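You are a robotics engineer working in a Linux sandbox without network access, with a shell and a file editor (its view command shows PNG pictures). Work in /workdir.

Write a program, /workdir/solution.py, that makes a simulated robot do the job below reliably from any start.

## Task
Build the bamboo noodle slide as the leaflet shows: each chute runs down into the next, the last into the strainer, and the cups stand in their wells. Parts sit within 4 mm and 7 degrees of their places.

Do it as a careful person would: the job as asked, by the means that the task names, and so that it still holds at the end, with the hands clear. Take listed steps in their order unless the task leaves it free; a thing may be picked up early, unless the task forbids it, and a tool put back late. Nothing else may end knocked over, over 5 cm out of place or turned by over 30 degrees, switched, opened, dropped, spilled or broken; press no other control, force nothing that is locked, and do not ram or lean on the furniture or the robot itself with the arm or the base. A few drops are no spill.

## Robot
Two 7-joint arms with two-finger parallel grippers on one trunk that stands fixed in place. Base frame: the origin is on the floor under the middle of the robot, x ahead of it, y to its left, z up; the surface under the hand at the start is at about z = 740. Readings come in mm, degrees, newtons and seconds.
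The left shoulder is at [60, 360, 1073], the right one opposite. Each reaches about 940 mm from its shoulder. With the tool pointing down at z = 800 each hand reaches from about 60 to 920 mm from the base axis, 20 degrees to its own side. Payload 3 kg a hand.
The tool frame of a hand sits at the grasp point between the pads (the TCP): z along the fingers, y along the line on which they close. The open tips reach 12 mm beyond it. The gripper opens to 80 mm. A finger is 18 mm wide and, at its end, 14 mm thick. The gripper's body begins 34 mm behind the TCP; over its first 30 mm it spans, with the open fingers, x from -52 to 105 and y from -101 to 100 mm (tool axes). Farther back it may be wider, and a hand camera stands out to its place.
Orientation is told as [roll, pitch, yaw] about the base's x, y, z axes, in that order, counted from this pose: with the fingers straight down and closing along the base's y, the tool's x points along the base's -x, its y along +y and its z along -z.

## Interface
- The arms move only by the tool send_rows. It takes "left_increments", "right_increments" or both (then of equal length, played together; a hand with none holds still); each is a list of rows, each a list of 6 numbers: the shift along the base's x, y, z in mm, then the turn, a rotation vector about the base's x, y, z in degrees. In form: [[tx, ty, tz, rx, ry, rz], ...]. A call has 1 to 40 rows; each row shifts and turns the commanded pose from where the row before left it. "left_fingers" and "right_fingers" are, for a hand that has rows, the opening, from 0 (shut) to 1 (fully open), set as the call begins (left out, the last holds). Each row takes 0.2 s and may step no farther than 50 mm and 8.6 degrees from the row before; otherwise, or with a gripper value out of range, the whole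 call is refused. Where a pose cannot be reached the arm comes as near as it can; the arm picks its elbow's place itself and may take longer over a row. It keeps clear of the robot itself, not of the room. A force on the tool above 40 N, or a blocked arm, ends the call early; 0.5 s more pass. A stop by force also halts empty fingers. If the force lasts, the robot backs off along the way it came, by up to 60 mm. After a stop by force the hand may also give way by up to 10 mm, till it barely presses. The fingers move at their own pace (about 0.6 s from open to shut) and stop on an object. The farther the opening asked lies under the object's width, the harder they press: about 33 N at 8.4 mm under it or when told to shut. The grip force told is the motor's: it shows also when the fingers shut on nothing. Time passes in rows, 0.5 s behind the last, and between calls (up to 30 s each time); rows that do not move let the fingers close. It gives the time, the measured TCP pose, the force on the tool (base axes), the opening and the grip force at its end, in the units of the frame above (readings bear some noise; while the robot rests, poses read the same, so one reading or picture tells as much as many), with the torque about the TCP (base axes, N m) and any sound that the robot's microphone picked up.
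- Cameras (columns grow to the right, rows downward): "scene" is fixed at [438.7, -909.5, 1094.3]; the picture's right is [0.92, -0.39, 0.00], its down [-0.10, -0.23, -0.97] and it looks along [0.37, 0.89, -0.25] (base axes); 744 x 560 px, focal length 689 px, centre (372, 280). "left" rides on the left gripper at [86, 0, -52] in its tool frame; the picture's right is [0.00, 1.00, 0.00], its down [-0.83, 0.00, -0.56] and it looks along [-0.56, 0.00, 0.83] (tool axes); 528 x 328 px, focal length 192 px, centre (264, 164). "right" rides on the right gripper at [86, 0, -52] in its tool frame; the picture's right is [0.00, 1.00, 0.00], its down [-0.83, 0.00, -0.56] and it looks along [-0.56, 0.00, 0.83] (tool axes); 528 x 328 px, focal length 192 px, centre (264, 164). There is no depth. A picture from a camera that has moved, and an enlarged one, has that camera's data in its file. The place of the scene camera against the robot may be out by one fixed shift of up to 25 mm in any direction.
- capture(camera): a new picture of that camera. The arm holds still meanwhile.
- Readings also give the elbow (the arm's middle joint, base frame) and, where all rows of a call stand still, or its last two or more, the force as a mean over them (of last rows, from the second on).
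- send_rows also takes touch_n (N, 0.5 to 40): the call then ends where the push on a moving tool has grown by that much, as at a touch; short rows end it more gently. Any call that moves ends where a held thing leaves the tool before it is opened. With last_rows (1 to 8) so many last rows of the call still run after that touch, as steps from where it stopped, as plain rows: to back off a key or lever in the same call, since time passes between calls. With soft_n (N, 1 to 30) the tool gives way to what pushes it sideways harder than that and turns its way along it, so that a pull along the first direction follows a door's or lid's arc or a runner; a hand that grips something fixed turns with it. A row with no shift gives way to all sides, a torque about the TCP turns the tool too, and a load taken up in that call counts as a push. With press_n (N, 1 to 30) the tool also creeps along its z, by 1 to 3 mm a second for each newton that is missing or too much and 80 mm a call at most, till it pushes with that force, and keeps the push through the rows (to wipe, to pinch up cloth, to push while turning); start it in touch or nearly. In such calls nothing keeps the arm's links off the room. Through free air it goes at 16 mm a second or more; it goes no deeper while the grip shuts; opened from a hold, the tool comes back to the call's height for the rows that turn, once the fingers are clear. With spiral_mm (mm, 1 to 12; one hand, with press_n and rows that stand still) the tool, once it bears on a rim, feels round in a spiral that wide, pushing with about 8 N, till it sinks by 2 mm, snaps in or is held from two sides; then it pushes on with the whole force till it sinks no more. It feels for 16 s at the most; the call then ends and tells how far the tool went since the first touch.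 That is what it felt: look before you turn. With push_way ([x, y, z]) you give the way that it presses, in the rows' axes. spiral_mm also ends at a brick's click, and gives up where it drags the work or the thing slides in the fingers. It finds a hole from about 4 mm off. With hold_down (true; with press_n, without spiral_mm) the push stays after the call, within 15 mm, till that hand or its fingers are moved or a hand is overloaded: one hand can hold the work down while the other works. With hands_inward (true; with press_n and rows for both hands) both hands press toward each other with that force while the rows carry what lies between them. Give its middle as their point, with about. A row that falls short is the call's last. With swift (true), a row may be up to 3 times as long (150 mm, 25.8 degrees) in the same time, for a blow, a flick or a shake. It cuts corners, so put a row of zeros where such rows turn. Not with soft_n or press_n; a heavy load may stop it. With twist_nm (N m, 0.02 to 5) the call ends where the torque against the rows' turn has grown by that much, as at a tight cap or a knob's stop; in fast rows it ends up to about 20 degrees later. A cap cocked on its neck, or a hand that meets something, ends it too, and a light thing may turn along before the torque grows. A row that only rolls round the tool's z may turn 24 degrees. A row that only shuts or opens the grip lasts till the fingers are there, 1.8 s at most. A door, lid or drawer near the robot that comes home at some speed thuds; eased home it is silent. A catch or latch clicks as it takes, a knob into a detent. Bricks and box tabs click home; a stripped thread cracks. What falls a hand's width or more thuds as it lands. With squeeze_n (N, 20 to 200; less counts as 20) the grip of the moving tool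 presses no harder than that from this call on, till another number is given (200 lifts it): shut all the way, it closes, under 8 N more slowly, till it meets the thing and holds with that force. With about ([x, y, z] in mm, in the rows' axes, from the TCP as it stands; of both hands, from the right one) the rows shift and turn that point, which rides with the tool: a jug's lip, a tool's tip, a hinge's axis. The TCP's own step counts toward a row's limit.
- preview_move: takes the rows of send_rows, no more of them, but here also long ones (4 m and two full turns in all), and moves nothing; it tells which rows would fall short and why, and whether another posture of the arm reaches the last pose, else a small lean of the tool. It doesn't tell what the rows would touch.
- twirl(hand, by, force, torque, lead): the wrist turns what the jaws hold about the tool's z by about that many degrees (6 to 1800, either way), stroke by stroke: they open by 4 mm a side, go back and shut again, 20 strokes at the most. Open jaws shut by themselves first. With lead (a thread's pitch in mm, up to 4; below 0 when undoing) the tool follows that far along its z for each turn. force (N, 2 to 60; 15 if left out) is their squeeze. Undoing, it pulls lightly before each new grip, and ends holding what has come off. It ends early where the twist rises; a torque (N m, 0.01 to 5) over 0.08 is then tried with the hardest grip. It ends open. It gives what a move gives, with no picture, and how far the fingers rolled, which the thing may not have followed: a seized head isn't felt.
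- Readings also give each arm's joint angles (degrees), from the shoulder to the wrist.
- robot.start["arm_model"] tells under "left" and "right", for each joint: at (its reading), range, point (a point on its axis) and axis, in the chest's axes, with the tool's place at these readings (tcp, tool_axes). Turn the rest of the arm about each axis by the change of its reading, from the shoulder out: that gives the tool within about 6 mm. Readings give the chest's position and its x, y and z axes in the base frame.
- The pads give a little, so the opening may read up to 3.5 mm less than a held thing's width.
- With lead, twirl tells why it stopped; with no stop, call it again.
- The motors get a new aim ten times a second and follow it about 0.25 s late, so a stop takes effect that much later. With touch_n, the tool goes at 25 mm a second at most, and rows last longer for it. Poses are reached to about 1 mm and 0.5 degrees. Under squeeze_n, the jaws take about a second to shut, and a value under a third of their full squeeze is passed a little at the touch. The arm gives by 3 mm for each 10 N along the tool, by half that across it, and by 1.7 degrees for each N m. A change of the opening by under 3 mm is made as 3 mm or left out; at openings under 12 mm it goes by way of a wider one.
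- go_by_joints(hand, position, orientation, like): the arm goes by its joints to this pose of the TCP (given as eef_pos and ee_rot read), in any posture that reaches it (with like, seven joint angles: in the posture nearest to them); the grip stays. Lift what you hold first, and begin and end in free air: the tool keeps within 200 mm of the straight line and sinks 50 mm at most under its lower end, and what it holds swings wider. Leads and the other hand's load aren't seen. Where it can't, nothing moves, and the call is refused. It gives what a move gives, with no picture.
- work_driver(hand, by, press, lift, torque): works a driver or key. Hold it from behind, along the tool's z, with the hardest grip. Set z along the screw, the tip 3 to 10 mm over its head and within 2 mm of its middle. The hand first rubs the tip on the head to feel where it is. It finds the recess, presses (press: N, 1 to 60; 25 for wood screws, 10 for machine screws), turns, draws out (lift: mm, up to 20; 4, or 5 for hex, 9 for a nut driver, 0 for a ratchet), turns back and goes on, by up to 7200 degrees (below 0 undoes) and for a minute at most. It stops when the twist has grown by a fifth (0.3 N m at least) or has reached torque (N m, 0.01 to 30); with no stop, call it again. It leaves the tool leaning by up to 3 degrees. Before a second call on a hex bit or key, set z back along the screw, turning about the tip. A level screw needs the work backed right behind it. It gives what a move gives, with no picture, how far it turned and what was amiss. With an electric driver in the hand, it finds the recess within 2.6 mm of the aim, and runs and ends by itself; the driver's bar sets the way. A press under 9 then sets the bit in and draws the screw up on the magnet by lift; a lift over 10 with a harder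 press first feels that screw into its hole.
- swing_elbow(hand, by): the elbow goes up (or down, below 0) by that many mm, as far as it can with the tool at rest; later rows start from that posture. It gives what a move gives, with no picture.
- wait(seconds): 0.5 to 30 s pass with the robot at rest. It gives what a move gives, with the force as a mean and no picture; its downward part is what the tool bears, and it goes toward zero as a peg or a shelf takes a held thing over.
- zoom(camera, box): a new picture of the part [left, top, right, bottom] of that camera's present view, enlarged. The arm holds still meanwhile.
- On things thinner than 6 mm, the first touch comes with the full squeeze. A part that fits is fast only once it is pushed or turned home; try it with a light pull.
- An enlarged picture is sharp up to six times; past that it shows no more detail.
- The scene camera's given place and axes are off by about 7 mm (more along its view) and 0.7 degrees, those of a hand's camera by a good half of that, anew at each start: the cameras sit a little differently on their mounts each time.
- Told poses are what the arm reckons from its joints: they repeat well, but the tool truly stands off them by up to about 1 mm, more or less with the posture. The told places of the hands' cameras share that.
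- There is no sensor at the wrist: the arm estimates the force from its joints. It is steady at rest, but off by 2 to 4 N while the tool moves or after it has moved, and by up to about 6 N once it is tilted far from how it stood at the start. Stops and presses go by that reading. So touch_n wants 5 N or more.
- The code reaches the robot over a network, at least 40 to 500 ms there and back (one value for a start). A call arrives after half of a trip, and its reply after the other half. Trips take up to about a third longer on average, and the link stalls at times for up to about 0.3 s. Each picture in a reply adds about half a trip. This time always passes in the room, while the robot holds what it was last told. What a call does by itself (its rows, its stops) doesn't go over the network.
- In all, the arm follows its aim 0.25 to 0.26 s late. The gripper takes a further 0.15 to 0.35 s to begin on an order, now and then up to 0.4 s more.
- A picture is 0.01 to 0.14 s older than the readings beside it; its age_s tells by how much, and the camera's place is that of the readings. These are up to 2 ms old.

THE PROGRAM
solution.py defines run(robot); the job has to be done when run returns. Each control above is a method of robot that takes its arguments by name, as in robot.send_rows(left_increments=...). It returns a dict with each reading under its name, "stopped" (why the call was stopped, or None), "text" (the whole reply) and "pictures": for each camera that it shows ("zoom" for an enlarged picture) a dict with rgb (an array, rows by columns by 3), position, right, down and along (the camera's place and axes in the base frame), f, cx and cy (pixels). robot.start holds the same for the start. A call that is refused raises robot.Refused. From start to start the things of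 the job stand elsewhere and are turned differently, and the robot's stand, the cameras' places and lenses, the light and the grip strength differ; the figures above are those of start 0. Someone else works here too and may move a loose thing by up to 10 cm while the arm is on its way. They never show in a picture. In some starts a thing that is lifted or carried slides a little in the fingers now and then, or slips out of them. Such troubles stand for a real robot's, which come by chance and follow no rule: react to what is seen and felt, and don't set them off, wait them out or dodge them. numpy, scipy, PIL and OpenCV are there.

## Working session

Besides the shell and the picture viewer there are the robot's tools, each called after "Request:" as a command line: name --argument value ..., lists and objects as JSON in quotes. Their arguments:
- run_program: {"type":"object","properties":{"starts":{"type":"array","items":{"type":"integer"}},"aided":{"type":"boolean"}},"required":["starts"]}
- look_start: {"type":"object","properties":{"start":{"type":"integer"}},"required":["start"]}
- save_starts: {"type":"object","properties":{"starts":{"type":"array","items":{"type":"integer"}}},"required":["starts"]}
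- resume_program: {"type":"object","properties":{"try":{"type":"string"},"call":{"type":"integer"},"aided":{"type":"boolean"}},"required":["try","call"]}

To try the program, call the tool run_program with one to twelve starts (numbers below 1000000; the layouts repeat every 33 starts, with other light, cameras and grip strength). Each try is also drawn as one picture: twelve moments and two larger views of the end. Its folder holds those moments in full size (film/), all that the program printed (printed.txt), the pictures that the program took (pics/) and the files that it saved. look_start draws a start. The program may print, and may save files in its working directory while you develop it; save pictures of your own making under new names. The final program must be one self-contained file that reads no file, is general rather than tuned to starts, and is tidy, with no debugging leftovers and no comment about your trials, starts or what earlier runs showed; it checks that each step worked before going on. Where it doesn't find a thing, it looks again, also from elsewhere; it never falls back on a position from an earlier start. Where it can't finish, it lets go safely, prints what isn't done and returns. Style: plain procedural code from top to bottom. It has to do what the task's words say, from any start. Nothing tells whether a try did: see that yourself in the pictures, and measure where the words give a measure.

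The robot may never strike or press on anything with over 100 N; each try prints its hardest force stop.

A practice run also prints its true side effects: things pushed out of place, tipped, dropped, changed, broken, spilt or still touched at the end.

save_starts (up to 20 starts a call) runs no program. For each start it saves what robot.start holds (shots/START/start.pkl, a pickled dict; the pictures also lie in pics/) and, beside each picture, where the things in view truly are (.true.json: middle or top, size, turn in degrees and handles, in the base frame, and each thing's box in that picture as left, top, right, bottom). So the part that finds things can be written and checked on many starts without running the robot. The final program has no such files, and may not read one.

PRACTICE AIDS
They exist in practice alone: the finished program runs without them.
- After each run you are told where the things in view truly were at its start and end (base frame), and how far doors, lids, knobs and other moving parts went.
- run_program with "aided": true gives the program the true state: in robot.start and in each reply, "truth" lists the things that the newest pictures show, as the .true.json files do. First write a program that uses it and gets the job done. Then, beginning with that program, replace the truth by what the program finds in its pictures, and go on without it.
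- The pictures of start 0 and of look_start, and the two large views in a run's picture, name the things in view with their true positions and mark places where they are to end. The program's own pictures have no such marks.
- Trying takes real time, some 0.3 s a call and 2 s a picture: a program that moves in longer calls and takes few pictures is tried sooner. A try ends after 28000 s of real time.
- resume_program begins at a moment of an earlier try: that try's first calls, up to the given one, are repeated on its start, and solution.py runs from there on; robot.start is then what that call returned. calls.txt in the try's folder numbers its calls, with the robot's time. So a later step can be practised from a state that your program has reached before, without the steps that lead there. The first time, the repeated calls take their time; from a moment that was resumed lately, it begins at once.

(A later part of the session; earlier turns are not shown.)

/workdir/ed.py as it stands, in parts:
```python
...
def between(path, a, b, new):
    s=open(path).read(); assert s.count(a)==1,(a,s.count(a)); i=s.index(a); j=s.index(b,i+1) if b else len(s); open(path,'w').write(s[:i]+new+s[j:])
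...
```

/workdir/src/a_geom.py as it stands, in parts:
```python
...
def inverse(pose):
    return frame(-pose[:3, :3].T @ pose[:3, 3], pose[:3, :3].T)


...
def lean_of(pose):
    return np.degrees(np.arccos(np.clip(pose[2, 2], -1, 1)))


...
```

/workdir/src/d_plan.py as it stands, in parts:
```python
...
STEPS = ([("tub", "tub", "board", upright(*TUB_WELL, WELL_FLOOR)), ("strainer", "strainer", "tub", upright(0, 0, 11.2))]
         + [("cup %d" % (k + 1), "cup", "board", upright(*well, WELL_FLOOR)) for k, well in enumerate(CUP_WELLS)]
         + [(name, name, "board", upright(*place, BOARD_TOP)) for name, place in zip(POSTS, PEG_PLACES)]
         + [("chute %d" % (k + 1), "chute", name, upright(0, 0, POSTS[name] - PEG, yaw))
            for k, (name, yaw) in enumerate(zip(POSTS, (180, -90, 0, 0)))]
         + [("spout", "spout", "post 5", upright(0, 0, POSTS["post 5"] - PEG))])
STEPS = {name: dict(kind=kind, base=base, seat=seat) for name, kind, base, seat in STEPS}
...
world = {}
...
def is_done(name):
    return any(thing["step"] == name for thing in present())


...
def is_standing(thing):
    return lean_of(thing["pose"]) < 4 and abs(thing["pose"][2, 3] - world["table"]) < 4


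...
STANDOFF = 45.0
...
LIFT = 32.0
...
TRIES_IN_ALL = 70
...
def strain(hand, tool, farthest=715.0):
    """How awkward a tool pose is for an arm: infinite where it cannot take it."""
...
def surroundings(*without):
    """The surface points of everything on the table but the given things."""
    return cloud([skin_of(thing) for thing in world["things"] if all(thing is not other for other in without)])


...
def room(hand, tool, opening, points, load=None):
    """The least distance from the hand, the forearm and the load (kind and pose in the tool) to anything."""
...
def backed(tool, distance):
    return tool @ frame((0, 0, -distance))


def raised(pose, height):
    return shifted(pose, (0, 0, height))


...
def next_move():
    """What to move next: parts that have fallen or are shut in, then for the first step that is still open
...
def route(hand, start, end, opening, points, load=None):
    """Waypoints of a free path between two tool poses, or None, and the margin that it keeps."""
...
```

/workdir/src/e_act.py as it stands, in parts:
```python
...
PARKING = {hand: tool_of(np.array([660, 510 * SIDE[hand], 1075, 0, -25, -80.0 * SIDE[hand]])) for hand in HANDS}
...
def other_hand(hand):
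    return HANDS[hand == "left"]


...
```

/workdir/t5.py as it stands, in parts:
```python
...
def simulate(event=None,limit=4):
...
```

```bash
cd /workdir && sed -n 381,720p src/e_act.py; cat src/z_debug.py
```

```text
                restore(trial)
                taken.append(trial)


def lookout(hand, numbers, *subjects):
    """Takes pictures from a standpoint over the table, raised as far as it takes to be clear."""
    for rise in range(0, 240, 30):
        tool = tool_of(np.array(numbers, float) + (-rise / 2, 0, rise, 0, 0, 0))
        if strain(hand, tool) < np.inf and room(hand, tool, 80, surroundings()) >= AMPLE:
            if travel(hand, tool):
                set_fingers(hand, 80)
                return look(hand, *subjects)
            break
    return []


def examine(hand, place):
    """Looks at a place closely from up to three sides, and identifies what is there."""
    camera, views, spins = world["cameras"][hand]["told"], [], []
    for distance, lean, spin in block((250, 310, 390), (15, -10, -30), (0, -60, -120, -180, 50)):
        axes = tool_of(np.array([0, 0, 0, 0, lean, spin * SIDE[hand]]))[:3, :3]
        tool = frame(place - axes @ carry(camera, (0, 0, distance)), axes)
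        if len(spins) < 3 and spin not in spins and tool[2, 3] > 900 and strain(hand, tool) < 2:
            in_sight = not hidden(place[None] + (0, 0, 15), (tool @ camera)[:3, 3], bodies_of(present())).any()
            if in_sight and room(hand, tool, 80, surroundings()) >= AMPLE and travel(hand, tool):
                views += look(hand, place + drum(70, -20, 70, 40))
                spins.append(spin)
    if views:
        check_map(views[:1])
        identify(views, area_round(place, 130), True)


def survey():
    """Finds the board, calibrates the hand cameras on it, and finds the parts and the leaflet."""
    views = []
    middle, sides = block((680, 880), (-190, 170), [760]), block((700, 960), (170, 420), (780, 930))
    park("right")
    for hand in HANDS:
        for numbers in LOOKOUTS[hand]:
            views += lookout(hand, numbers, *([middle, sides] if hand == "left" else [middle]))
        park(hand)
    if not views or not find_board(views, True):
        return False
    identify(views, TABLE, False)
    return True


def search(first):
    """Checks the map and looks over the whole table for lost things, beginning with the given hand."""
    views, world["doubt"] = [], False
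    climb(first)
    for hand in (first, other_hand(first)):
        for numbers in LOOKOUTS[hand][::-1]:
            fresh = lookout(hand, numbers)
            if fresh:
                adjust([assembly()], fresh, present(), (3, 2, 1), SHAKE)
                check_map(fresh)
                views += fresh
            if len(views) > 1:
                identify(views, TABLE, False)
                if not missing():
                    return
        seen = []
        while views and missing() and not world["board"]["lost"] and len(seen) < 3 + len(missing()):
            seen.append(next_lead(views, hand, seen))
            if seen[-1] is None:
                break
            examine(hand, seen[-1])
        if not missing():
            return
        park(hand)


# ---------------------------------------------------------------- taking and placing

CLASPED = np.array([2.0, 0.7, 2.0, 1.0, 3.0, 1.0])
PINCHED = np.array([2.0, 1.0, 2.0, 3.0, 4.0, 4.0])
NUDGES = [(0, 0, 0), (0, 0, 0), (0, 0, 4), (0, 0, -4), (-2, 0, 0), (2, 0, 0), (0, 2, 0), (0, -2, 0)]


def is_holding(hand):
    """Whether the fingers stand as they did when they had just taken the part."""
    return abs(opening_now(hand) - world["width"]) < 1.5 + 0.05 * world["width"]


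def approach(move):
    """Comes to the part in two stages, looking at it and at its neighbours each time. False if they have changed."""
    hand, thing, grip = move["hand"], move["thing"], move["grip"]
    standoff, views = backed(thing["pose"] @ grip["tool"], STANDOFF), []
    rises = (max(90, 990 - standoff[2, 3]), 90, 60, 130, 180)
    overviews = [raised(backed(standoff, back), rise) for rise in rises for back in (0, 40)]
    overviews = [tool for tool in overviews if strain(hand, tool) < np.inf and room(hand, tool, 70, surroundings()) > 8]
    for tool in overviews[:1] + [None]:
        if not views and not overviews:
            set_fingers(hand, grip["opening"])
        if not travel(hand, backed(thing["pose"] @ grip["tool"], STANDOFF) if tool is None else tool):
            thing["failed"].append((hand, grip))
            return False
        set_fingers(hand, grip["opening"])
        fresh, expected = look(hand, skin_of(thing)), thing["pose"]
        views += fresh
        fit_loose(thing, views, 0.05)
        share, count = support(thing, fresh, present())
        if share < 0.4 and count > 30 or tool is None and not is_borne_out(thing, views):
            thing.update(pose=expected, lost=True)
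        if not check_map(fresh) or thing["lost"]:
            identify(fresh, area_round(middle_of(thing), 250), False)
            return False
    return True


def carrying_path(move, start, hold):
    """Waypoints from a tool pose to where the part, held in this way, hovers over its goal, or None."""
    hand, thing, end = move["hand"], move["thing"], raised(move["goal"], LIFT) @ inverse(hold)
    path = route(hand, start, end, move["grip"]["width"], surroundings(thing), (thing["kind"], hold))[0]
    return path and path + [path[-1] - (0, 0, LIFT - HOVER, 0, 0, 0)]


def take(move):
    """Goes to the part, plans its way, grips it and lifts it clear. Gives that way, or None."""
    hand, thing, grip = move["hand"], move["thing"], move["grip"]
    if not approach(move):
        return None
    tool = thing["pose"] @ grip["tool"]
    if strain(hand, tool, 718) == np.inf or room(hand, tool, grip["opening"], surroundings(thing)) < 1:
        return None
    path = carrying_path(move, raised(tool, LIFT), inverse(grip["tool"]))
    if path and (is_at(hand, backed(tool, STANDOFF), 4, 4) or travel(hand, backed(tool, STANDOFF))):
        if feel_to(hand, backed(tool, STANDOFF - 12), tool, (0, 0, 0), 5, 9) and is_at(hand, tool, 3, 2):
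            set_fingers(hand, 0)
            if abs(opening_now(hand) - grip["width"]) < max(2.2, 0.12 * grip["width"]):
                thing["hold"], world["width"] = inverse(tool_now(hand)) @ thing["pose"], opening_now(hand)
                thing.update(step=None, moves=thing["moves"] + 1)
                return path if glide(hand, raised(tool, LIFT), 8) else None
            set_fingers(hand, grip["opening"])
        glide(hand, backed(tool, STANDOFF), 9)
    thing["failed"].append((hand, grip))
    return None


def sweep(move):
    """Sets the open fingers astride the part and rolls or slides it clear."""
    hand, thing = move["hand"], move["thing"]
    if approach(move):
        tool = thing["pose"] @ move["grip"]["tool"]
        if feel_to(hand, backed(tool, STANDOFF - 12), tool, (0, 0, 0), 5, 9):
            glide(hand, shifted(tool, move["sweep"]), 3, touch_n=8)
        glide(hand, backed(world["aims"][hand], STANDOFF), 6)
        thing.update(pose=move["goal"], moves=thing["moves"] + 1, lost=True)


def measure_held(move):
    """Measures how the part sits in the fingers, and in the same pictures where the assembly is."""
    hand, thing = move["hand"], move["thing"]
    tool = tool_now(hand)
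    thing["pose"] = tool @ thing["hold"]
    views = look(hand, carry(thing["pose"], drum(45, -HOVER, 45, 0)) if move["step"] else skin_of(thing))
    leeway = PINCHED if move["grip"]["width"] < 10 else CLASPED
    groups = [([thing], tool, leeway)] + ([assembly()] if move["step"] else [])
    if move["step"] and MODELS[thing["kind"]]["symmetry"]:
        views += look(other_hand(hand), carry(thing["pose"], drum(70, -60, 70, 60)), whole=False)
    spans = (3, 3, 2, 1.5, 1, 1, 0.7, 0.7)
    adjust(groups, views, present(), spans, SHAKE)
    share = support(thing, views, present())[0]
    if share < 0.5:
        first, sliding = thing["pose"], leeway * (3, 1, 4, 2, 3, 2)
        thing["pose"] = polish(thing["kind"], first, tool, sliding, views[:1], world["table"], (6, 5, 3, 2, 1.5, 1), 1500)[0]
        adjust(groups, views, present(), spans, SHAKE)
        if support(thing, views, present())[0] < share + 0.05 + np.linalg.norm(difference(thing["pose"], first)) / 90:
            thing["pose"] = first
    share = support(thing, views, present())[0]
    check_map(views[:1])
    unshake = views[0]["told"] @ inverse(nudged(views[0]["told"], views[0]["shake"]))
    for member in (member for group in groups for member in group[0]):
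        member["pose"] = unshake @ member["pose"]
    thing["hold"] = inverse(tool) @ thing["pose"]
    return share > 0.35


def line_up(move, offset):
    """Brings the held part over its goal by sight. Gives the tool's pose with the part at home, or None."""
    hand, thing, name = move["hand"], move["thing"], move["step"]
    for _ in range(4):
        if not is_holding(hand) or not measure_held(move) and name or name and not is_done(STEPS[name]["base"]):
            return None
        goal = nearest_like(seat_of(name), thing) if name else move["goal"]
        tool = nudged(goal, np.r_[offset[:2], 0, 0, 0, offset[2]]) @ inverse(thing["hold"])
        if strain(hand, tool, 718) == np.inf or room(hand, tool, opening_now(hand), surroundings(thing)) < 0:
            return None
        if is_at(hand, raised(tool, HOVER), 5, 1.8 + abs(offset[2])):
            break
        glide(hand, raised(tool, HOVER), 8)
    return tool


def put(move, path):
    """Carries the held part over its goal, lines it up and lowers it by touch. True if it went home."""
    hand, thing = move["hand"], move["thing"]
    if not path or not follow(hand, path, 20):
        return False
    for offset in NUDGES if move["step"] else NUDGES[:2]:
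        tool = line_up(move, offset)
        if tool is None:
            return False
        feel_to(hand, raised(tool, PEG + 5), raised(tool, -4), thing["hold"][:3, 3], 2.2, 7)
        if not is_holding(hand):
            return False
        if tool_now(hand)[2, 3] - tool[2, 3] < 3.5:
            return True
        glide(hand, raised(tool, HOVER), 6)
    return False


def set_down(move, origin):
    """Puts a part that cannot be placed as it is held back on the table; failing that, where it came from."""
    hand, thing, tried = move["hand"], move["thing"], 0
    spots_ = ([origin] if is_standing(dict(pose=origin)) else []) + free_spots(thing, np.eye(4))[:200]
    yaws = range(0, 360, 45) if MODELS[thing["kind"]]["symmetry"] < 360 else [0]
    for goal in (spot @ upright(0, 0, 0, yaw) for spot in spots_ for yaw in yaws):
        if tried < 4 and is_holding(hand):
            if access(hand, goal @ inverse(thing["hold"]), move["grip"]["opening"], surroundings(thing)) < 5:
                tried, aside = tried + 1, dict(move, goal=goal, step=None)
                if put(aside, carrying_path(aside, world["aims"][hand], thing["hold"])):
                    return True
    path = is_holding(hand) and carrying_path(dict(move, goal=origin), world["aims"][hand], inverse(move["grip"]["tool"]))
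    if path:
        follow(hand, path, 20)
    return False


def lower_until_borne(move):
    """Lowers whatever the fingers still hold until something bears it, as far as the hand has room."""
    hand, points, depth = move["hand"], surroundings(move["thing"]), 0
    while depth < 300 and room(hand, raised(world["aims"][hand], -depth - 4), move["grip"]["opening"], points) > 2:
        depth += 4
    glide(hand, raised(world["aims"][hand], -depth), 4, touch_n=6)


def carry_out(move):
    """Makes one move: takes a part, puts it into its place or onto the table, lets go and looks at it."""
    hand, thing, step = move["hand"], move["thing"], move["step"]
    path = take(move)
    if "hold" not in thing:
        return
    origin = thing["pose"]
    is_down = put(move, path)
    if not is_down and is_holding(hand):
        thing["failed"].append((hand, move["grip"]))
        is_down, step = set_down(move, origin), None
    if not is_down and opening_now(hand) > 1.5:
        lower_until_borne(move)
    thing["pose"] = tool_now(hand) @ thing.pop("hold")
    if opening_now(hand) > 1.5:
        set_fingers(hand, move["grip"]["opening"])
        glide(hand, backed(world["aims"][hand], STANDOFF), 9)
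    if is_down:
        views = look(hand, skin_of(thing))
        if step:
            thing["lost"] = not check_seat(step, thing, views)
        else:
            fit_loose(thing, views, 0.05)
            thing["lost"] = not is_borne_out(thing, views)
        check_map(views)
    else:
        thing.update(pose=raised(thing["pose"], world["table"] - skin_of(thing)[:, 2].min()), lost=True)
        world["doubt"] = True
    if not world["board"]["lost"]:
        lay_board(world["board"]["pose"])


def build():
    """Makes move after move, looking for whatever gets lost on the way, until none is left to make."""
    while sum(thing["tries"] for thing in world["things"]) < TRIES_IN_ALL:
        if world["doubt"] or any(not thing["sought"] for thing in missing()):
            search(world["hand"])
            for thing in missing():
                thing["sought"] = True
        move = None if world["board"]["lost"] else next_move()
        if move is None:
            return
        world["hand"] = move["hand"]
        move["thing"]["tries"] += 1
        park(other_hand(move["hand"]))
        if is_contorted(move["hand"]):
            park(move["hand"])
        if "sweep" in move:
            sweep(move)
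        else:
            carry_out(move)


def inspect():
    """Takes both hands away and checks the slide from both sides."""
    for hand in HANDS:
        park(hand)
    for hand in HANDS if not world["board"]["lost"] else ():
        views = look(hand, np.vstack([skin_of(thing) for thing in assembly()[0]]), whole=False)
        if views:
            adjust([assembly()], views, present(), (4, 3, 2, 1.5, 1), SHAKE)
            check_map(views)


def begin(robot):
    """Sets up an empty map, learns where the cameras sit on the hands, and raises the hands."""
    chest, board = np.array(robot.start["chest position"]), new_thing("board", np.eye(4), True)
    things = [new_thing(kind, np.eye(4), True) for kind, count in dict(PARTS, leaflet=1).items() for _ in range(count)]
    world.update(robot=robot, reading=robot.start, things=[board] + things, board=board, table=740.0, doubt=False,
                 shoulders={hand: chest + robot.start["arm_model"][hand]["point"][0] for hand in HANDS},
                 cameras={}, aims={}, hand="left", width=0.0)
    for hand in HANDS:
        camera = view_of(robot.start["pictures"][hand], np.zeros(6), np.zeros(6), [])
        world["cameras"][hand] = dict(camera, told=inverse(tool_now(hand)) @ camera["told"])
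        world["aims"][hand] = tool_now(hand)
    for hand in HANDS:
        glide(hand, raised(world["aims"][hand], max(0, 1090 - world["aims"][hand][2, 3])), 30)


def run(robot):
    begin(robot)
    if survey() or survey():
        for _ in range(3):
            build()
            inspect()
            if all(is_done(name) for name in STEPS):
                break
            for thing in missing():
                thing["sought"] = False
    undone = [name for name in STEPS if not is_done(name)]
    print("Not done: " + ", ".join(undone) if undone else "The noodle slide is built.")


# ---- debug layer (development only)
import builtins, pickle, time, traceback, functools
np.set_printoptions(suppress=True, linewidth=200, precision=1)
_f = open('out.txt', 'w'); _depth = [0]; _n = [0]; _t0 = time.time()
def log(*a): builtins.print('%5.0f' % world.get('reading', {}).get('time', 0), ' ' * _depth[0], *a, file=_f, flush=True)
def _short(a):
    if isinstance(a, dict) and 'grip' in a:
        g = a['grip']; return '<%s %s w%d lean%d hd%d step=%s cost%.1f at %s goal %s>' % (a['hand'], a['thing']['kind'], g['width'], np.degrees(np.arccos(min(1, -g['tool'][2, 2]))), g['heading'], a.get('step'), a['cost'], _short(a['thing']['pose']), _short(a['goal']))
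    if isinstance(a, dict) and 'kind' in a and 'pose' in a: return '<%s %s>' % (a['kind'], _short(a['pose']))
    if isinstance(a, np.ndarray) and a.shape == (4, 4): return '(%.1f,%.1f,%.1f|y%.1f l%.1f)' % (*a[:3, 3], yaw_of(a), lean_of(a))
    if isinstance(a, list): return '[%d]' % len(a)
    if isinstance(a, tuple): return '(' + ','.join(_short(x) for x in a) + ')'
    if isinstance(a, (float, np.floating)): return '%.2f' % a
    return str(a)[:60]
def _wrap(name, before=True, after=None):
    fn = globals()[name]
    @functools.wraps(fn)
    def w(*a, **k):
        if before: log(name, *[_short(x) for x in a])
        _depth[0] += 1; t = time.process_time()
        try: r = fn(*a, **k)
        finally: _depth[0] -= 1
        t = time.process_time() - t
        if after:
            after(r, *a, **k)
            if t > 8 and name != 'follow': log('cpu', name, '%.0f' % t)
        elif not before or (r is not None and r is not True): log(name, '->', _short(r), *([] if before else [_short(x) for x in a]), 'cpu %.0f' % t if t > 3 else '')
        return r
    globals()[name] = w
class _Robot:
    def __init__(s, r): s.Refused = r.Refused; s.r = r; s.start = r.start; s.calls = 0
    def __getattr__(s, name):
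        def f(**k):
            r = getattr(s.r, name)(**k); s.calls += 1
            if name == 'send_rows' and (r['stopped'] or 'touch_n' in k):
                h = 'left' if 'left_increments' in k else 'right'
                log('  #%d' % s.calls, 'STOP' if r['stopped'] else 'no touch', str(r['stopped'])[:150], r[h + '_eef_pos'], 'F', r[h + '_force'], 'o', r[h + '_opening'])
            if 'sound' in str(r.get('text', '')).lower() and name == 'send_rows': log('  SOUND', [l for l in r['text'].split('\n') if 'sound' in l.lower()])
            if name == 'go_by_joints': log('NOTE go_by_joints', r[k['hand'] + '_joint angles'])
            if 'truth' in r and name == 'capture': s.truth = r['truth']
            return r
        return f
def _after_look(views, hand, *s, **k):
    _n[0] += 1
    slim = [dict({k: v for k, v in view.items() if k not in ('logs', 'clues')}, jpg=cv2.imencode('.png', view['raw'][..., ::-1])[1], raw=None) for view in views]
    pickle.dump(dict(views=slim, things=[{k: v for k, v in t.items() if k != 'failed'} for t in world['things']], table=world['table'], reading={k: v for k, v in world['reading'].items() if k != 'pictures'}, truth=getattr(world['robot'], 'truth', None)), open('look%03d.pkl' % _n[0], 'wb'))
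    log('look%03d' % _n[0], '#%d' % world['robot'].calls, hand, numbers_of(hand, tool_now(hand)), [int(v['f']) for v in views], 'o', opening_now(hand), 'q', np.round(world['reading'][hand + '_joint angles'][3:]))
_view_of = view_of
def view_of(picture, *a): return dict(_view_of(picture, *a), raw=np.asarray(picture['rgb']))
def _after_held(r, move):
    th = move['thing']; d = difference(th['hold'] @ move['grip']['tool'], np.eye(4))
    log('held', r, 'slip(tool)', d, 'pose', _short(th['pose']), 'board', _short(world['board']['pose']), 'sup', _last.get(id(th)))
_last = {}
def _after_support(r, thing, *a, **k): _last[id(thing)] = (round(float(r[0]), 2), r[1])
def _after_travel(r, hand, path, pace):
    tool = tool_of(path[-1]); d = difference(tool_now(hand), tool)
    if not r or np.abs(d).max() > 2: log('travel', r, hand, numbers_of(hand, tool), 'err', d, world['reading'][hand + '_joint angles'])
def _after_map(r, views):
    if not r: log('check_map lost', [(_short(t), _last.get(id(t))) for t in world['things'] if t['lost']])
def _after_identify(r, *a): log('identified', *[_short(t) + ('LOST' if t['lost'] else '') for t in world['things'] if t['step'] in (None, 'board')], [c['mount'] for c in world['cameras'].values()])
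def _after_seat(r, name, thing, views):
    if r or any(thing is t for t in world['things']): log('check_seat', name, r, difference(thing['pose'], nearest_like(seat_of(name), thing)), _last.get(id(thing)))
def _after_fingers(r, hand, o):
    if o == 0: log('closed', opening_now(hand), world['reading'][hand + '_grasp_force'], world['reading'][hand + '_force'])
def _after_settle(r, hand, tool):
    if not is_at(hand, tool, .6, .4): log('settle', r, difference(tool_now(hand), tool), world['reading'][hand + '_joint angles'])
def _after_feel(r, hand, start, end, point, *a):
    log('felt', r, 'off at point', carry(tool_now(hand), point) - carry(end, point), 'track', difference(tool_now(hand), world['aims'][hand]))
def _after_route(r, *a):
    if r[0] is None: log('NO ROUTE', a[0], numbers_of(a[0], a[1]), numbers_of(a[0], a[2]))
    elif r[1] < 6: log('NOTE tight route', r[1])
for _name in ('sweep', 'carry_out', 'search', 'set_down', 'survey', 'examine', 'inspect', 'lower_until_borne'): _wrap(_name)
def _after_fit(r, thing, *a): log('fit_loose', _short(thing))
def _after_next(r):
    todo = [n for n in STEPS if not is_done(n)]
    if r is None and todo: log('NOTE no move for', todo)
    if world['reading']['time'] > 2400: raise RuntimeError('sim time cap')
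def _after_suspects(r, views, area, fallen): log('suspects', np.round(area), fallen, *['%.2f%s' % (m, _short(t)) for m, t in r[:8]])
def _after_borne(r, thing, views):
    if not r and _last.get(id(thing))[0] > 0.25: log('not borne out', _short(thing), _last.get(id(thing)))
for _name, _fn in dict(fit_loose=_after_fit, next_move=_after_next, suspects=_after_suspects, is_borne_out=_after_borne).items(): _wrap(_name, False, _fn)
def _only_false(name):
    _wrap(name, False, lambda r, *a, **k: None if r else log(name, 'FAILED'))
for _name in ('take', 'put', 'approach', 'park'): _only_false(_name)
for _name, _fn in dict(look=_after_look, measure_held=_after_held, support=_after_support, follow=_after_travel, check_map=_after_map, identify=_after_identify, check_seat=_after_seat, set_fingers=_after_fingers, feel_to=_after_feel, route=_after_route).items(): _wrap(_name, False, _fn)
_run = run
def run(robot):
    try: _run(_Robot(robot))
    except Exception:
        log(traceback.format_exc()); raise
    log('END real %.0f cpu %.0f' % (time.time() - _t0, time.process_time()))
```

```bash
cd /workdir && cat t5.py; echo ------; cat t7.py; echo -----; cat t16.py; echo -----; cat cases.py; echo ----; cat story.py; echo ----; cat ex/sab.py; echo ---; cat lib.py; echo; cat ed.py; cat py
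```

```text
from lib import *
LEAF={1:(1008,-246,-3),2:(1002,-248,-2),4:(887,-231,-2),5:(973,-354,10),6:(1000,-280,1),7:(985,-313,-3),8:(984,-274,-8),9:(898,-290,-3),10:(950,-301,1),11:(915,-272,0),12:(927,-322,9),14:(916,-331,2)}
def setup(s):
    T=[new_thing(t['kind'],t['pose']) for t in true_things(s)]
    far=max(t['pose'][0,3] for t in T if t['kind']=='chute')
    x,y,w=LEAF.get(s,(max(far+65,925),-300,0)); T.append(new_thing('leaflet',upright(x,y,740,w)))
    world.update(things=T,table=740.,board=[t for t in T if t['kind']=='board'][0],shoulders={h:np.array([60,360*SIDE[h],1073.]) for h in HANDS})
    world['board']['step']='board'
def simulate(event=None,limit=4):
    out=[]; at=dict(PARKING); n=0
    for name,st in STEPS.items():
        if event: event(name,out)
        for k in range(16):
            if is_done(name): break
            m=next_move(name) if is_done(st['base']) else dict(cost=np.inf)
            if m['cost']==np.inf: out.append(name+' FAIL'); break
            th,h,g=m['thing'],m['hand'],m['grip']; o=other_hand(h)
            if at[o] is not PARKING[o] and route(o,at[o],PARKING[o],60,surroundings(),None)[0] is None: out.append('NOPARK')
            at[o]=PARKING[o]
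            so=backed(th['pose']@g['tool'],STANDOFF)
            ov=[raised(backed(so, back), rise) for rise in (max(90,990-so[2,3]),90, 60, 130, 180) for back in (0, 40)]
            ov=[tool for tool in ov if strain(h, tool) < np.inf and room(h, tool, 70, surroundings()) > 8][:1]
            P=[at[h]]+ov+[so]; ms=[route(h,a,b,g['opening'],surroundings(),None)[1] for a,b in zip(P,P[1:])]
            ms.append(route(h,raised(th['pose']@g['tool'],LIFT),raised(m["goal"]@g["tool"],LIFT),g['width'],surroundings(th),(th['kind'],inverse(g['tool'])))[1])
            lean=np.degrees(np.arccos(min(1,-g['tool'][2,2])))
            if m['cost']>limit or min(ms)<6 or not ov or (not m['step'] and (th['kind']!=st['kind'] or not is_standing(th))):
                out.append('%s%s %s %.1f w%d l%d%s%s'%(name,'' if m['step'] else '[%s%s>%d,%d%s]'%(th['kind'],'' if is_standing(th) else '~',*m['goal'][:2,3],'~'*int(lean_of(m['goal'])>30)),h[0],m['cost'],g['width'],lean,' M%s'%ms if min(ms)<6 else '','' if ov else ' NOOV'))
            if min(ms)==0: th['failed'].append((h,g)); continue
            at[h]=backed(m['goal']@g['tool'],STANDOFF); n+=1
            th['pose']=m['goal']; th['moves']+=1; th['step']=m['step']
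        else: out.append(name+' FAIL16')
    return n,out
if __name__=='__main__':
  for s in map(int,sys.argv[1:]):
    setup(s); t0=time.time(); n,out=simulate()
    print(s,'%ds %dmv'%(time.time()-t0,n),'; '.join(out),flush=True)
------
# offline survey from saved looks
from lib import *
import resource
def survey_views(run):
    V=[];mounts={}
    for n in range(1,9):
        d=load_look(run,n)
        h='left' if n<5 else 'right'
        for v in d['views']: v['mount']=mounts.setdefault(h,np.zeros(6)); V.append(v)
    world['cameras']={h:dict(mount=m) for h,m in mounts.items()}
    return V,d
_sus=suspects
def suspects(*a):
    r=_sus(*a); world['sus']=r; return r
import lib; lib.suspects=suspects
def do_survey(views):
    board = new_thing("board", np.eye(4), True)
    things = [new_thing(kind, np.eye(4), True) for kind, count in dict(PARTS, leaflet=1).items() for _ in range(count)]
    world.update(things=[board]+things,board=board,table=740.)
    assert find_board(views,True)
    identify(views,TABLE,False)
if __name__=='__main__':
  for run in sys.argv[1:]:
    t0=time.time(); V,d=survey_views(run); do_survey(V); T=true_things(int(run.split('start')[1])%33)
    err=[min(np.linalg.norm(t['pose'][:2,3]-u['pose'][:2,3]) for u in T if u['kind']==t['kind']) for t in world['things'] if t['kind']!='leaflet']
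    print(run,'%.0fs'%(time.time()-t0),'MB',resource.getrusage(0).ru_maxrss//1024,'max err %.1f'%max(err),[t['kind'] for t in world['things'] if t['lost']],world['things'][-1]['pose'][:2,3],'%.1f'%yaw_of(world['things'][-1]['pose']))
    acc=[(m,t) for m,t in world['sus'] if any(t['pose'] is u['pose'] for u in present())]
    rej=[(m,t) for m,t in world['sus'] if not any(np.linalg.norm(middle_of(t)[:2]-middle_of(u)[:2])<40 for u in present())]
    print('   lowest accepted',['%s %.2f'%(t['kind'],m) for m,t in acc[-3:]],'best elsewhere',['%s %.2f %s'%(t['kind'],m,t['pose'][:2,3].round()) for m,t in rej[:3]])
    print('   support',sorted(['%.2f %s'%(support(t,V,present())[0],t['kind']) for t in present()])[:3])
-----
# fallen cases: wide and close search
from lib import *
C=pickle.load(open('cases.pkl','rb'))
def views_of(run,ns):
    V=[]
    for n in ns: d=load_look(run,n); V+=d['views']
    for t in world['things']: t.setdefault('step',None); t.setdefault('moves',0); t.setdefault('tries',0)
    return V
FE=[];I=[0]
def feat(tr):
    W=wide_ones(I[1]); sh=MODELS[tr['kind']]; P=tr['pose'][None]
    return [likeness(sh['marks'],P,W,740,1)[0],likeness(sh['bulk'],P,W,740)[0],*support(tr,W,present(),1.),*support(tr,W,present(),1.,True),*support(tr,I[1],present(),.7,True)]
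def tell(c,F,t):
    near=[tr for m,tr in F if np.linalg.norm(middle_of(tr)-c['centre'])<120 and tr['kind']==c['kind']][:1]
    fin=''
    for tr in near:
        tr=dict(tr); V=I[1]
        fit_loose(tr,V); d=np.linalg.norm(middle_of(tr)-c['centre']); dl=lean_of(tr['pose'])-c['tilt']
        fin='%s m%.2f d%.1f dl%.1f sup%.2f'%('OK ' if d<4 and abs(dl)<3 else 'BAD',[m for m,x in F if np.linalg.norm(middle_of(x)-c['centre'])<120][0],d,dl,support(tr,V,present())[0])
    return (fin or 'NONE')+' %.0fs'%(time.time()-t)
def lead(c,V):
    seen=[]
    for k in range(6):
        p=next_lead(wide_ones(V),'left' if c['centre'][1]>0 else 'right',seen)
        if p is None: break
        if np.linalg.norm(p-c['centre'])<100: return 'lead#%d %.0f '%(k,np.linalg.norm(p-c['centre']))
        seen.append(p)
    return 'NOLEAD '
def tell0(c,F,t):
    good=lambda tr: tr['kind']==c['kind'] and np.linalg.norm(middle_of(tr)-c['centre'])<7 and abs(lean_of(tr['pose'])-c['tilt'])<6
    for m,tr in F: FE.append((I[0],good(tr),np.linalg.norm(middle_of(tr)-c['centre']),feat(tr)))
    G=[m for m,tr in F if good(tr)]; B=[(m,tr) for m,tr in F if not good(tr) and np.linalg.norm(middle_of(tr)-c['centre'])<120]
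    s='%s good %.2f(%d)'%('OK ' if G and G[0]>max([0]+[m for m,_ in B]) else 'BAD',G[0] if G else 0,len(G))
    if B: s+=' wrong %.2f d%.0f l%.0f'%(B[0][0],np.linalg.norm(middle_of(B[0][1])-c['centre']),lean_of(B[0][1]['pose']))
    return s+' %.0fs'%(time.time()-t)
if __name__=='__main__':
  for i in map(int,sys.argv[1:]):
    c=C[i]; V=views_of(c['run'],c['wide'][:4] if c['run'][:3]!='011' else c['wide']); 
    for t in world['things']:
        if t['lost'] and t['kind']!=c['kind']: t['kind']='gone'
    world['things']=[t for t in world['things'] if t['kind']!='gone']
    if not missing(): print(i,'not lost yet'); continue
    I[:]=[(i,'w'),V]; t=time.time(); s='%d %s l%d wide: %s'%(i,c['kind'],c['tilt'],lead(c,V)+tell(c,suspects(V,area_round(c['centre']+(15,-15,0),130),True),t))
    for ns in c['close'][:1]:
        V=views_of(c['run'],ns); I[:]=[(i,'c'),V]; t=time.time(); s+=' | close: '+tell(c,suspects(V,area_round(c['centre'],130),True),t)
    print(s,flush=True)
  pickle.dump(FE,open('/tmp/fe%s.pkl'%sys.argv[1],'wb'))
-----
# collects fallen cases: for each search, its looks and the truth of the lost things
from lib import *
import re
def cases(runs):
    out=[];seen=[]
    for run in runs:
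        cur=None; groups=[]
        for l in open('runs/%s/out.txt'%run):
            if ' search ' in l or 'NOTE looking' in l: cur=dict(run=run,wide=[],close=[]); groups.append(cur); mode='wide'
            elif ' examine ' in l and cur: mode='close'; cur['close'].append([])
            elif 'carry_out' in l or ' inspect' in l: cur=None
            m=re.search(r'look(\d+) #.*?\] \[(.*?)\]',l)
            if m and cur:
                if ',' in m.group(2) and mode=='close': cur['close'][-1].append(int(m.group(1)))
                else: cur['wide'].append(int(m.group(1)))
        for g in groups:
            if not g['wide'] or not os.path.exists('runs/%s/look%03d.pkl'%(run,g['wide'][-1])): continue
            T={}
            for n in g['wide']:
                d=pickle.load(open('runs/%s/look%03d.pkl'%(run,n),'rb'))
                for t in d['truth'] or []:
                    if t['name'] in NM and t.get('tilt',0)>8 and t['centre'][2]>700: T[(NM[t['name']],tuple(np.round(np.array(t['centre'])/30)))]=t
            lost={t['kind'] for t in d['things'] if t['lost']}
            for (k,_),t in T.items():
                key=(run,k,tuple(np.round(np.array(t['centre'])/15)))
                if k in lost and key not in seen: seen.append(key); out.append(dict(g,kind=k,centre=np.array(t['centre']),tilt=t['tilt'],yaw=t['yaw']))
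    return out
if __name__=='__main__':
    C=cases(['012_start10','012_start14']+['013_start%d'%s for s in (15,17,18,19,36,37)]+['011_start%d'%s for s in (0,1,3,5,8,10)])
    pickle.dump(C,open('cases.pkl','wb'))
    for i,c in enumerate(C): print(i,c['run'],c['kind'],c['centre'],c['tilt'],len(c['wide']),[len(x) for x in c['close']])
----
import sys,re
# story.py RUN_startS [t0 t1] : one line per move
t0,t1=(int(sys.argv[2]),int(sys.argv[3])) if len(sys.argv)>2 else (0,1e9)
out=[]
for l in open('runs/%s/out.txt'%sys.argv[1]):
    m=re.match(r' *(\d+) ',l)
    if not m: out.append(l[:100].rstrip()); continue
    t=int(m.group(1))
    if not t0<=t<=t1: continue
    l=re.sub(r'(\d)\.\d\b',r'\1',l.rstrip())
    m=re.search(r'carry_out <(\w)\w+ (.*?) w(\d+) lean(\d+).*step=(.*?) cost(\S+) at \((.*?)\|y\S+ l(\d+)\) goal \((.*?)\|y\S+ l(\d+)',l)
    if m:
        g=m.groups(); plain=g[4]!='None'
        out.append('%d %s %s%s'%(t,g[0],g[4] if plain else g[1],'' if plain else ' w%s c%s (%s%s)>(%s%s)'%(g[2],g[5],g[6],'~'*(int(g[7])>20),g[8],'~'*(int(g[9])>20)))); continue
    add=None
    if 'let go of' in l: add='DROP'+re.sub(r'[ .]+',' ',re.search(r'\[(.*?)\]',l).group(0))
    elif 'left the tool' in l: add='SLIP'
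    elif 'STOP' in l and 'changed by as much' not in l: add='FORCE'
    elif 'check_map lost' in l: add='maplost'
    elif ' search ' in l: add='search'
    elif ' examine ' in l: add='ex'
    elif 'no move for' in l: add='NOMOVE'
    elif 'FAILED' in l and 'put' not in l and not ('take' in l and out and out[-1].endswith('approach!')): add=l.split()[1]+'!'
    elif 'set_down <' in l: add='set_down'
    elif 'NO ROUTE' in l: add='noroute'
    elif 'check_seat' in l and 'False' in l: add='seat!'
    elif ' inspect' in l: out.append('%d inspect'%t)
    elif 'END' in l: out.append(l)
    if add and out: out[-1]+=' '+add
s='; '.join(out)
print(re.sub(r'( \w+!?)\1{2,}',r'\1*',s))
----

# ---- test fixture: lets go of a part at a random point of its way
_follow = follow; _dice = []
_ODDS = dict(tub=.15, strainer=.15, cup=.15, chute=.3, spout=.5)
def follow(hand, path, pace):
    held = [t for t in world['things'] if 'hold' in t]
    if not _dice: _dice.append(np.random.default_rng(int(abs(world['robot'].start['left_eef_pos'][0] * 10)) + 1))
    if held and not held[0].get('dropped') and _dice[0].random() < _ODDS.get(held[0]['kind'], .25):
        held[0]['dropped'] = True
        poses = [pose for a, b in zip(path, path[1:]) for pose in poses_between(a, b, pace) + [tool_of(b)] * 2]
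        k = _dice[0].integers(0, max(1, len(poses) - 6))
        if k and not send(hand, poses[:k]): return False
        send(hand, poses[k:k + 5], **{hand + '_fingers': min(1, (world['width'] + 12) / 80)})
        at = poses[min(k + 2, len(poses) - 1)] @ held[0]['hold']
        log('NOTE let go of', held[0]['kind'], 'at', np.round(at[:3, 3] - (0, 0, 740)), 'row', k, 'of', len(poses))
        send(hand, [world['aims'][hand]], **{hand + '_fingers': 0}); world['doubt'] = True
        return False
    return _follow(hand, path, pace)
---
import glob,pickle,time,sys,json,os
os.environ['OPENBLAS_NUM_THREADS']='1'
from PIL import Image
for f in sorted(glob.glob('/workdir/src/[0-9a-y]*.py')): exec(compile(open(f).read(),f,'exec'))
from montage import montage
np.set_printoptions(suppress=True,linewidth=170,precision=2)
NM={'noodle slide board':'board','shortest bamboo post':'post 1','short bamboo post':'post 2','medium bamboo post':'post 3','tall bamboo post':'post 4','tallest bamboo post':'post 5','bamboo chute':'chute','bamboo water spout':'spout','wooden tub':'tub','red strainer':'strainer','dipping cup':'cup'}
def true_things(s):
    from lay import truth
    out=[]
    for t in truth(s):
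        k=NM[t['name']]; T=upright(*t['centre'][:2],740,t['yaw'])
        if k=='spout': T=T@frame((-14,0,0))
        if k=='chute': T=T@frame((1,0,0))
        out.append(dict(kind=k,pose=T))
    return out
def tool_read(r,h): return frame(r[h+'_eef_pos'],Rotation.from_euler('xyz',r[h+'_ee_rot'],degrees=True).as_matrix()@np.diag([-1.,1,-1]))
def load_views(path,scene=False):
    L=pickle.load(open(path,'rb')); mounts={h:np.zeros(6) for h in('left','right','scene')}; shakes={}; V=[]
    for tag,rep,r in L:
        h=rep['camera']
        if h=='scene' and not scene: continue
        p=list(rep['pictures'].values())[0]; hh='left' if h=='scene' else h
        v=view_of(p,mounts[h],shakes.setdefault((h,tuple(np.round(p['position']))),np.zeros(6)),[(tool_read(r,hh),b) for b in fingers_at(r[hh+'_opening'])+[PALM]]); v['hand']=h; v['tag']=tag; v['rgb']=p['rgb']; v['r']=r; V.append(v)
    return V,mounts
def overlay(view,things,scale=1,bodies=()):
    im=np.ascontiguousarray(view['rgb'] if 'rgb' in view else np.clip(np.exp(view['logs'])-12,0,255).astype(np.uint8))
    im=cv2.resize(im,None,fx=scale,fy=scale,interpolation=cv2.INTER_CUBIC)
    f=lambda p:tuple(int(x) for x in ((p+.5)*scale-.5)*8)
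    for t in things:
        e=visible_edges(t,view,things)
        if len(e)==0: continue
        e=placed(t['pose'],e); miss,c,g=measure_edges(view,e,1.2); ok=(abs(miss)<np.maximum(.8,.6*np.linalg.norm(g,axis=1)))&(c>.06)
        for p,o in zip(project(view,e[:,:3])[0],ok): cv2.circle(im,f(p),8,(255,0,255) if o else (255,160,0),-1,cv2.LINE_AA,3)
    for pose,b in bodies:
        px,d,_=project(view,carry(pose,b['corners']))
        if (d>5).all(): cv2.polylines(im,[cv2.convexHull((((px+.5)*scale-.5)).astype(np.int32))],True,(255,255,0),1)
    return im
def show(ims,out='/tmp/m.png',cols=2):
    h=max(i.shape[0] for i in ims); w=max(i.shape[1] for i in ims); rows=-(-len(ims)//cols); M=np.zeros((h*rows,w*cols,3),np.uint8)
    for k,i in enumerate(ims): M[k//cols*h:k//cols*h+i.shape[0],k%cols*w:k%cols*w+i.shape[1]]=i
    Image.fromarray(M).save(out)

def load_look(run,n):
    d=pickle.load(open('/workdir/runs/%s/look%03d.pkl'%(run,n),'rb'))
    for v in d['views']:
        v['rgb']=np.ascontiguousarray(cv2.imdecode(v['jpg'],1)[...,::-1]); v['logs']=np.log(cv2.GaussianBlur(v['rgb'].astype(np.float32),(0,0),.8)+12)
    for t in d['things']: t['failed']=[]
    b=[t for t in d['things'] if t['kind']=='board']
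    world.update(things=d['things'],table=d['table'],board=b[0] if b else None,reading=d['reading'],shoulders={h:np.array([60,360*SIDE[h],1073.]) for h in HANDS})
    return d

def sub(path, old, new):
    s=open(path).read(); assert s.count(old)==1,(path,old,s.count(old)); open(path,'w').write(s.replace(old,new))
def between(path, a, b, new):
    s=open(path).read(); assert s.count(a)==1,(a,s.count(a)); i=s.index(a); j=s.index(b,i+1) if b else len(s); open(path,'w').write(s[:i]+new+s[j:])
P='/workdir/src/d_plan.py'; E='/workdir/src/e_act.py'; M='/workdir/src/b_models.py'; V='/workdir/src/c_vision.py'; Z='/workdir/src/z_debug.py'; G='/workdir/src/a_geom.py'
#!/bin/bash
PYTHONPATH=/workdir:$PYTHONPATH exec python3 "$@"
```

```bash
cd /workdir && python3 - <<'EOF'
from ed import *
between('t5.py','def simulate(','if __name__','''def simulate(event=None,limit=4,verbose=False):
    out=[]; at=dict(PARKING); n=0; worst=0
    while sum(t['tries'] for t in world['things'])<TRIES_IN_ALL:
        if event: event(out)
        t0=time.process_time(); m=next_move(); worst=max(worst,time.process_time()-t0)
        if m is None: break
        th,h,g=m['thing'],m['hand'],m['grip']; o=other_hand(h); th['tries']+=1; name=m['step'] or ''
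        if at[o] is not PARKING[o] and route(o,at[o],PARKING[o],60,surroundings(),None)[0] is None: out.append('NOPARK')
        at[o]=PARKING[o]
        so=backed(th['pose']@g['tool'],STANDOFF)
        ov=[raised(backed(so, back), rise) for rise in (max(90,990-so[2,3]),90, 60, 130, 180) for back in (0, 40)]
        ov=[tool for tool in ov if strain(h, tool) < np.inf and room(h, tool, 70, surroundings()) > 8][:1]
        P=[at[h]]+ov+[so]; ms=[route(h,a,b,g['opening'],surroundings(),None)[1] for a,b in zip(P,P[1:])]
        if 'sweep' not in m: ms.append(route(h,raised(th['pose']@g['tool'],LIFT),raised(m["goal"]@g["tool"],LIFT),g['width'],surroundings(th),(th['kind'],inverse(g['tool'])))[1])
        lean=np.degrees(np.arccos(min(1,-g['tool'][2,2])))
        if verbose or m['cost']>limit or min(ms)<6 or not ov or not m['step']:
            out.append('%s%s%s %s %.1f w%d l%d%s%s'%('SWEEP '*('sweep' in m),name,'' if m['step'] else '[%s%s%s>%d,%d%s]'%(th['kind'],'' if is_standing(th) else '~','!'*bool(th['step']),*m['goal'][:2,3],'~'*int(lean_of(m['goal'])>30)),h[0],m['cost'],g['width'],lean,' M%s'%ms if min(ms)<6 else '','' if ov else ' NOOV'))
        if min(ms)==0: th['failed'].append((h,g)); continue
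        at[h]=backed(m['goal']@g['tool'],STANDOFF); n+=1
        th['pose']=m['goal']; th['moves']+=1; th['step']=m['step']
    todo=[k for k in STEPS if not is_done(k)]
    if todo: out.append('FAIL %s'%todo)
    out.append('worst %.0fs'%worst)
    return n,out
''')
EOF
(./py t5.py 0 1 2 3 4 5 6 7 8 9 > /tmp/a.txt 2>&1 &  ./py t5.py 10 11 12 13 14 15 16 17 18 19 > /tmp/b.txt 2>&1; wait); cat /tmp/a.txt /tmp/b.txt
```

```text
0 47s 18mv [post 1>600,35] l 3.1 w33 l0; [post 2>600,-35] l 1.7 w33 l12; [chute>600,175] r 5.7 w4 l23; chute 4 l 4.9 w4 l31; worst 4s
1 35s 17mv [post 1>620,-35] l 1.0 w33 l12; [post 2>640,-35] l 0.2 w33 l0; post 3 l 4.0 w33 l51; chute 3 r 6.1 w4 l24; worst 4s
2 42s 19mv [post 1>620,-35] l 3.9 w33 l0; [post 2>620,-35] l 0.1 w33 l0; [chute>620,105] r 12.7 w4 l44; [chute>620,35] l 6.1 w4 l7; worst 6s
3 24s 15mv chute 3 r 5.1 w4 l24; worst 3s
4 30s 17mv [post 2>600,-35] l 1.0 w33 l0; [chute>640,245] r 4.6 w4 l31; worst 3s
5 31s 18mv [post 3>600,35] l 0.0 w33 l0; [post 2>620,-35] l 0.3 w33 l12; [chute>600,35] r 4.1 w43 l12; worst 2s
6 35s 17mv post 1 l 8.0 w33 l23; [post 2>640,-35] l 0.1 w33 l0; [chute>620,0] r 6.5 w4 l13; worst 4s
7 34s 17mv [post 1>600,0] l 1.2 w33 l12; [post 2>620,-35] l 0.2 w33 l0; chute 3 r 5.7 w4 l24; worst 4s
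8 39s 19mv [post 2>640,70] l 0.1 w33 l12; [post 1>640,-35] l 2.8 w33 l0; [post 3>640,-35] l 1.3 w33 l12; [chute>600,0] r 4.7 w43 l0; worst 3s
9 26s 16mv [chute>640,-280] r 3.3 w43 l10; worst 3s
10 42s 18mv [post 1>600,-35] l 1.3 w33 l12; [post 2>620,-35] l 0.2 w33 l12; post 3 l 4.3 w33 l51; [chute>620,0] r 6.0 w4 l13; worst 4s
11 41s 19mv [post 4>620,35] l 0.0 w33 l0; [post 3>600,105] l 0.1 w33 l12; post 1 l 4.1 w33 l43; [post 2>640,-70] l 0.8 w33 l23; [chute>640,0] r 8.6 w4 l13; worst 3s
12 32s 17mv [post 2>620,-35] l 0.5 w33 l11; post 3 l 5.6 w33 l51; [chute>620,35] r 4.5 w43 l0; worst 4s
13 34s 18mv [post 1>600,0] l 4.4 w33 l23; [post 2>600,-35] l 2.5 w33 l12; [chute>640,-280] r 4.5 w43 l10; worst 3s
14 35s 19mv [post 1>640,0] l 1.6 w33 l23; [post 5>640,-35] l 0.5 w33 l23; [post 2>620,70] l 0.2 w33 l0; [post 3>600,35] l 0.6 w33 l12; chute 3 r 5.7 w4 l24; worst 3s
15 37s 18mv [post 1>620,-35] l 3.2 w33 l0; [post 2>620,-35] l 0.1 w33 l12; [chute>640,210] r 4.2 w4 l19; worst 3s
16 33s 18mv [post 5>600,-35] l 0.5 w33 l12; [post 2>620,70] l 1.6 w33 l0; [chute>600,35] r 5.3 w43 l0; worst 3s
17 42s 20mv [post 1>620,-35] l 4.6 w33 l23; [post 5>640,-35] l 0.2 w33 l12; [post 2>640,70] l 0.9 w33 l0; [post 3>600,35] l 0.7 w33 l12; [chute>620,175] r 5.6 w43 l16; worst 4s
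18 28s 16mv [chute>640,245] r 4.8 w4 l23; worst 3s
19 25s 15mv post 1 l 4.2 w33 l0; chute 3 r 5.0 w4 l24; worst 3s
```

```bash
cd /workdir && ls runs | tr '\n' ' '; (./py t7.py 012_start1 012_start2 012_start5 012_start10 012_start11 012_start14 > /tmp/a.txt 2>&1 &  ./py t7.py 013_start15 013_start17 013_start18 013_start19 013_start36 013_start37 > /tmp/b.txt 2>&1; wait); cat /tmp/a.txt /tmp/b.txt
```

```text
002_start1 003_start0 004_start0 005_start0 006_start1 006_start10 006_start11 006_start12 006_start14 006_start2 006_start5 006_start8 007_start0 008_start0 009_start0 009_start3 010_start1 010_start10 010_start11 010_start12 010_start13 010_start2 010_start4 010_start5 010_start6 010_start7 010_start8 010_start9 011_start0 011_start1 011_start10 011_start3 011_start5 011_start8 012_start1 012_start10 012_start11 012_start13 012_start14 012_start2 012_start5 012_start8 013_start15 013_start16 013_start17 013_start18 013_start19 013_start33 013_start36 013_start37 012_start1 21s MB 304 max err 1.5 [] [1008.77 -246.46] -3.8
   lowest accepted ['chute 1.44', 'cup 1.44', 'chute 1.34'] best elsewhere ['leaflet 1.05 [1006. -301.]', 'leaflet 1.05 [1016. -156.]']
   support ['0.66 chute', '0.71 cup', '0.73 cup']
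012_start2 22s MB 336 max err 1.7 [] [1003.33 -248.3 ] -2.4
   lowest accepted ['chute 1.40', 'cup 1.40', 'leaflet 1.30'] best elsewhere ['cup 0.66 [ 947. -249.]']
   support ['0.70 cup', '0.70 leaflet', '0.72 cup']
012_start5 23s MB 348 max err 1.5 [] [ 973.42 -354.27] 9.9
   lowest accepted ['chute 1.29', 'cup 1.29', 'cup 1.21'] best elsewhere []
   support ['0.58 cup', '0.62 chute', '0.63 cup']
012_start10 22s MB 348 max err 1.6 [] [ 950.27 -302.04] 1.6
   lowest accepted ['chute 1.38', 'chute 1.37', 'chute 1.33'] best elsewhere ['leaflet 0.77 [ 956. -382.]']
   support ['0.67 leaflet', '0.69 chute', '0.71 cup']
012_start11 22s MB 348 max err 1.8 [] [ 915.53 -272.41] -0.2
   lowest accepted ['chute 1.31', 'chute 1.28', 'leaflet 1.17'] best elsewhere []
   support ['0.54 leaflet', '0.61 chute', '0.65 chute']
012_start14 22s MB 348 max err 1.7 [] [ 916.26 -331.17] 2.1
   lowest accepted ['chute 1.40', 'chute 1.38', 'leaflet 1.19'] best elsewhere []
   support ['0.58 leaflet', '0.72 cup', '0.73 chute']
013_start15 21s MB 310 max err 0.9 [] [ 991.31 -280.4 ] 1.4
   lowest accepted ['cup 1.42', 'chute 1.42', 'cup 1.39'] best elsewhere ['leaflet 1.01 [ 993. -336.]', 'chute 0.75 [ 671. -283.]', 'leaflet 0.69 [1030. -439.]']
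   support ['0.69 cup', '0.72 cup', '0.74 leaflet']
013_start17 21s MB 334 max err 1.7 [] [ 956.8  -314.31] 7.8
   lowest accepted ['chute 1.43', 'chute 1.40', 'leaflet 1.32'] best elsewhere ['leaflet 0.88 [ 966. -364.]']
   support ['0.58 leaflet', '0.72 chute', '0.73 chute']
013_start18 23s MB 354 max err 1.4 [] [1013.52 -325.77] 0.3
   lowest accepted ['chute 1.42', 'chute 1.41', 'cup 1.41'] best elsewhere ['leaflet 1.03 [1013. -220.]', 'leaflet 1.02 [1015. -382.]', 'cup 0.67 [ 894. -362.]']
   support ['0.67 leaflet', '0.71 cup', '0.73 chute']
013_start19 22s MB 354 max err 1.4 [] [ 978.75 -235.02] -6.6
   lowest accepted ['chute 1.33', 'chute 1.33', 'chute 1.32'] best elsewhere ['leaflet 0.91 [ 962. -379.]', 'leaflet 0.90 [ 975. -282.]']
   support ['0.64 cup', '0.69 chute', '0.70 chute']
013_start36 22s MB 354 max err 1.6 [] [ 935.86 -248.26] 4.9
   lowest accepted ['chute 1.34', 'chute 1.34', 'cup 1.31'] best elsewhere ['leaflet 1.01 [ 941. -299.]']
   support ['0.62 leaflet', '0.64 cup', '0.69 cup']
013_start37 22s MB 354 max err 1.3 [] [ 887.27 -231.36] -2.2
   lowest accepted ['cup 1.31', 'chute 1.30', 'leaflet 1.22'] best elsewhere ['leaflet 0.83 [ 887. -286.]']
   support ['0.54 leaflet', '0.63 cup', '0.68 chute']
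```

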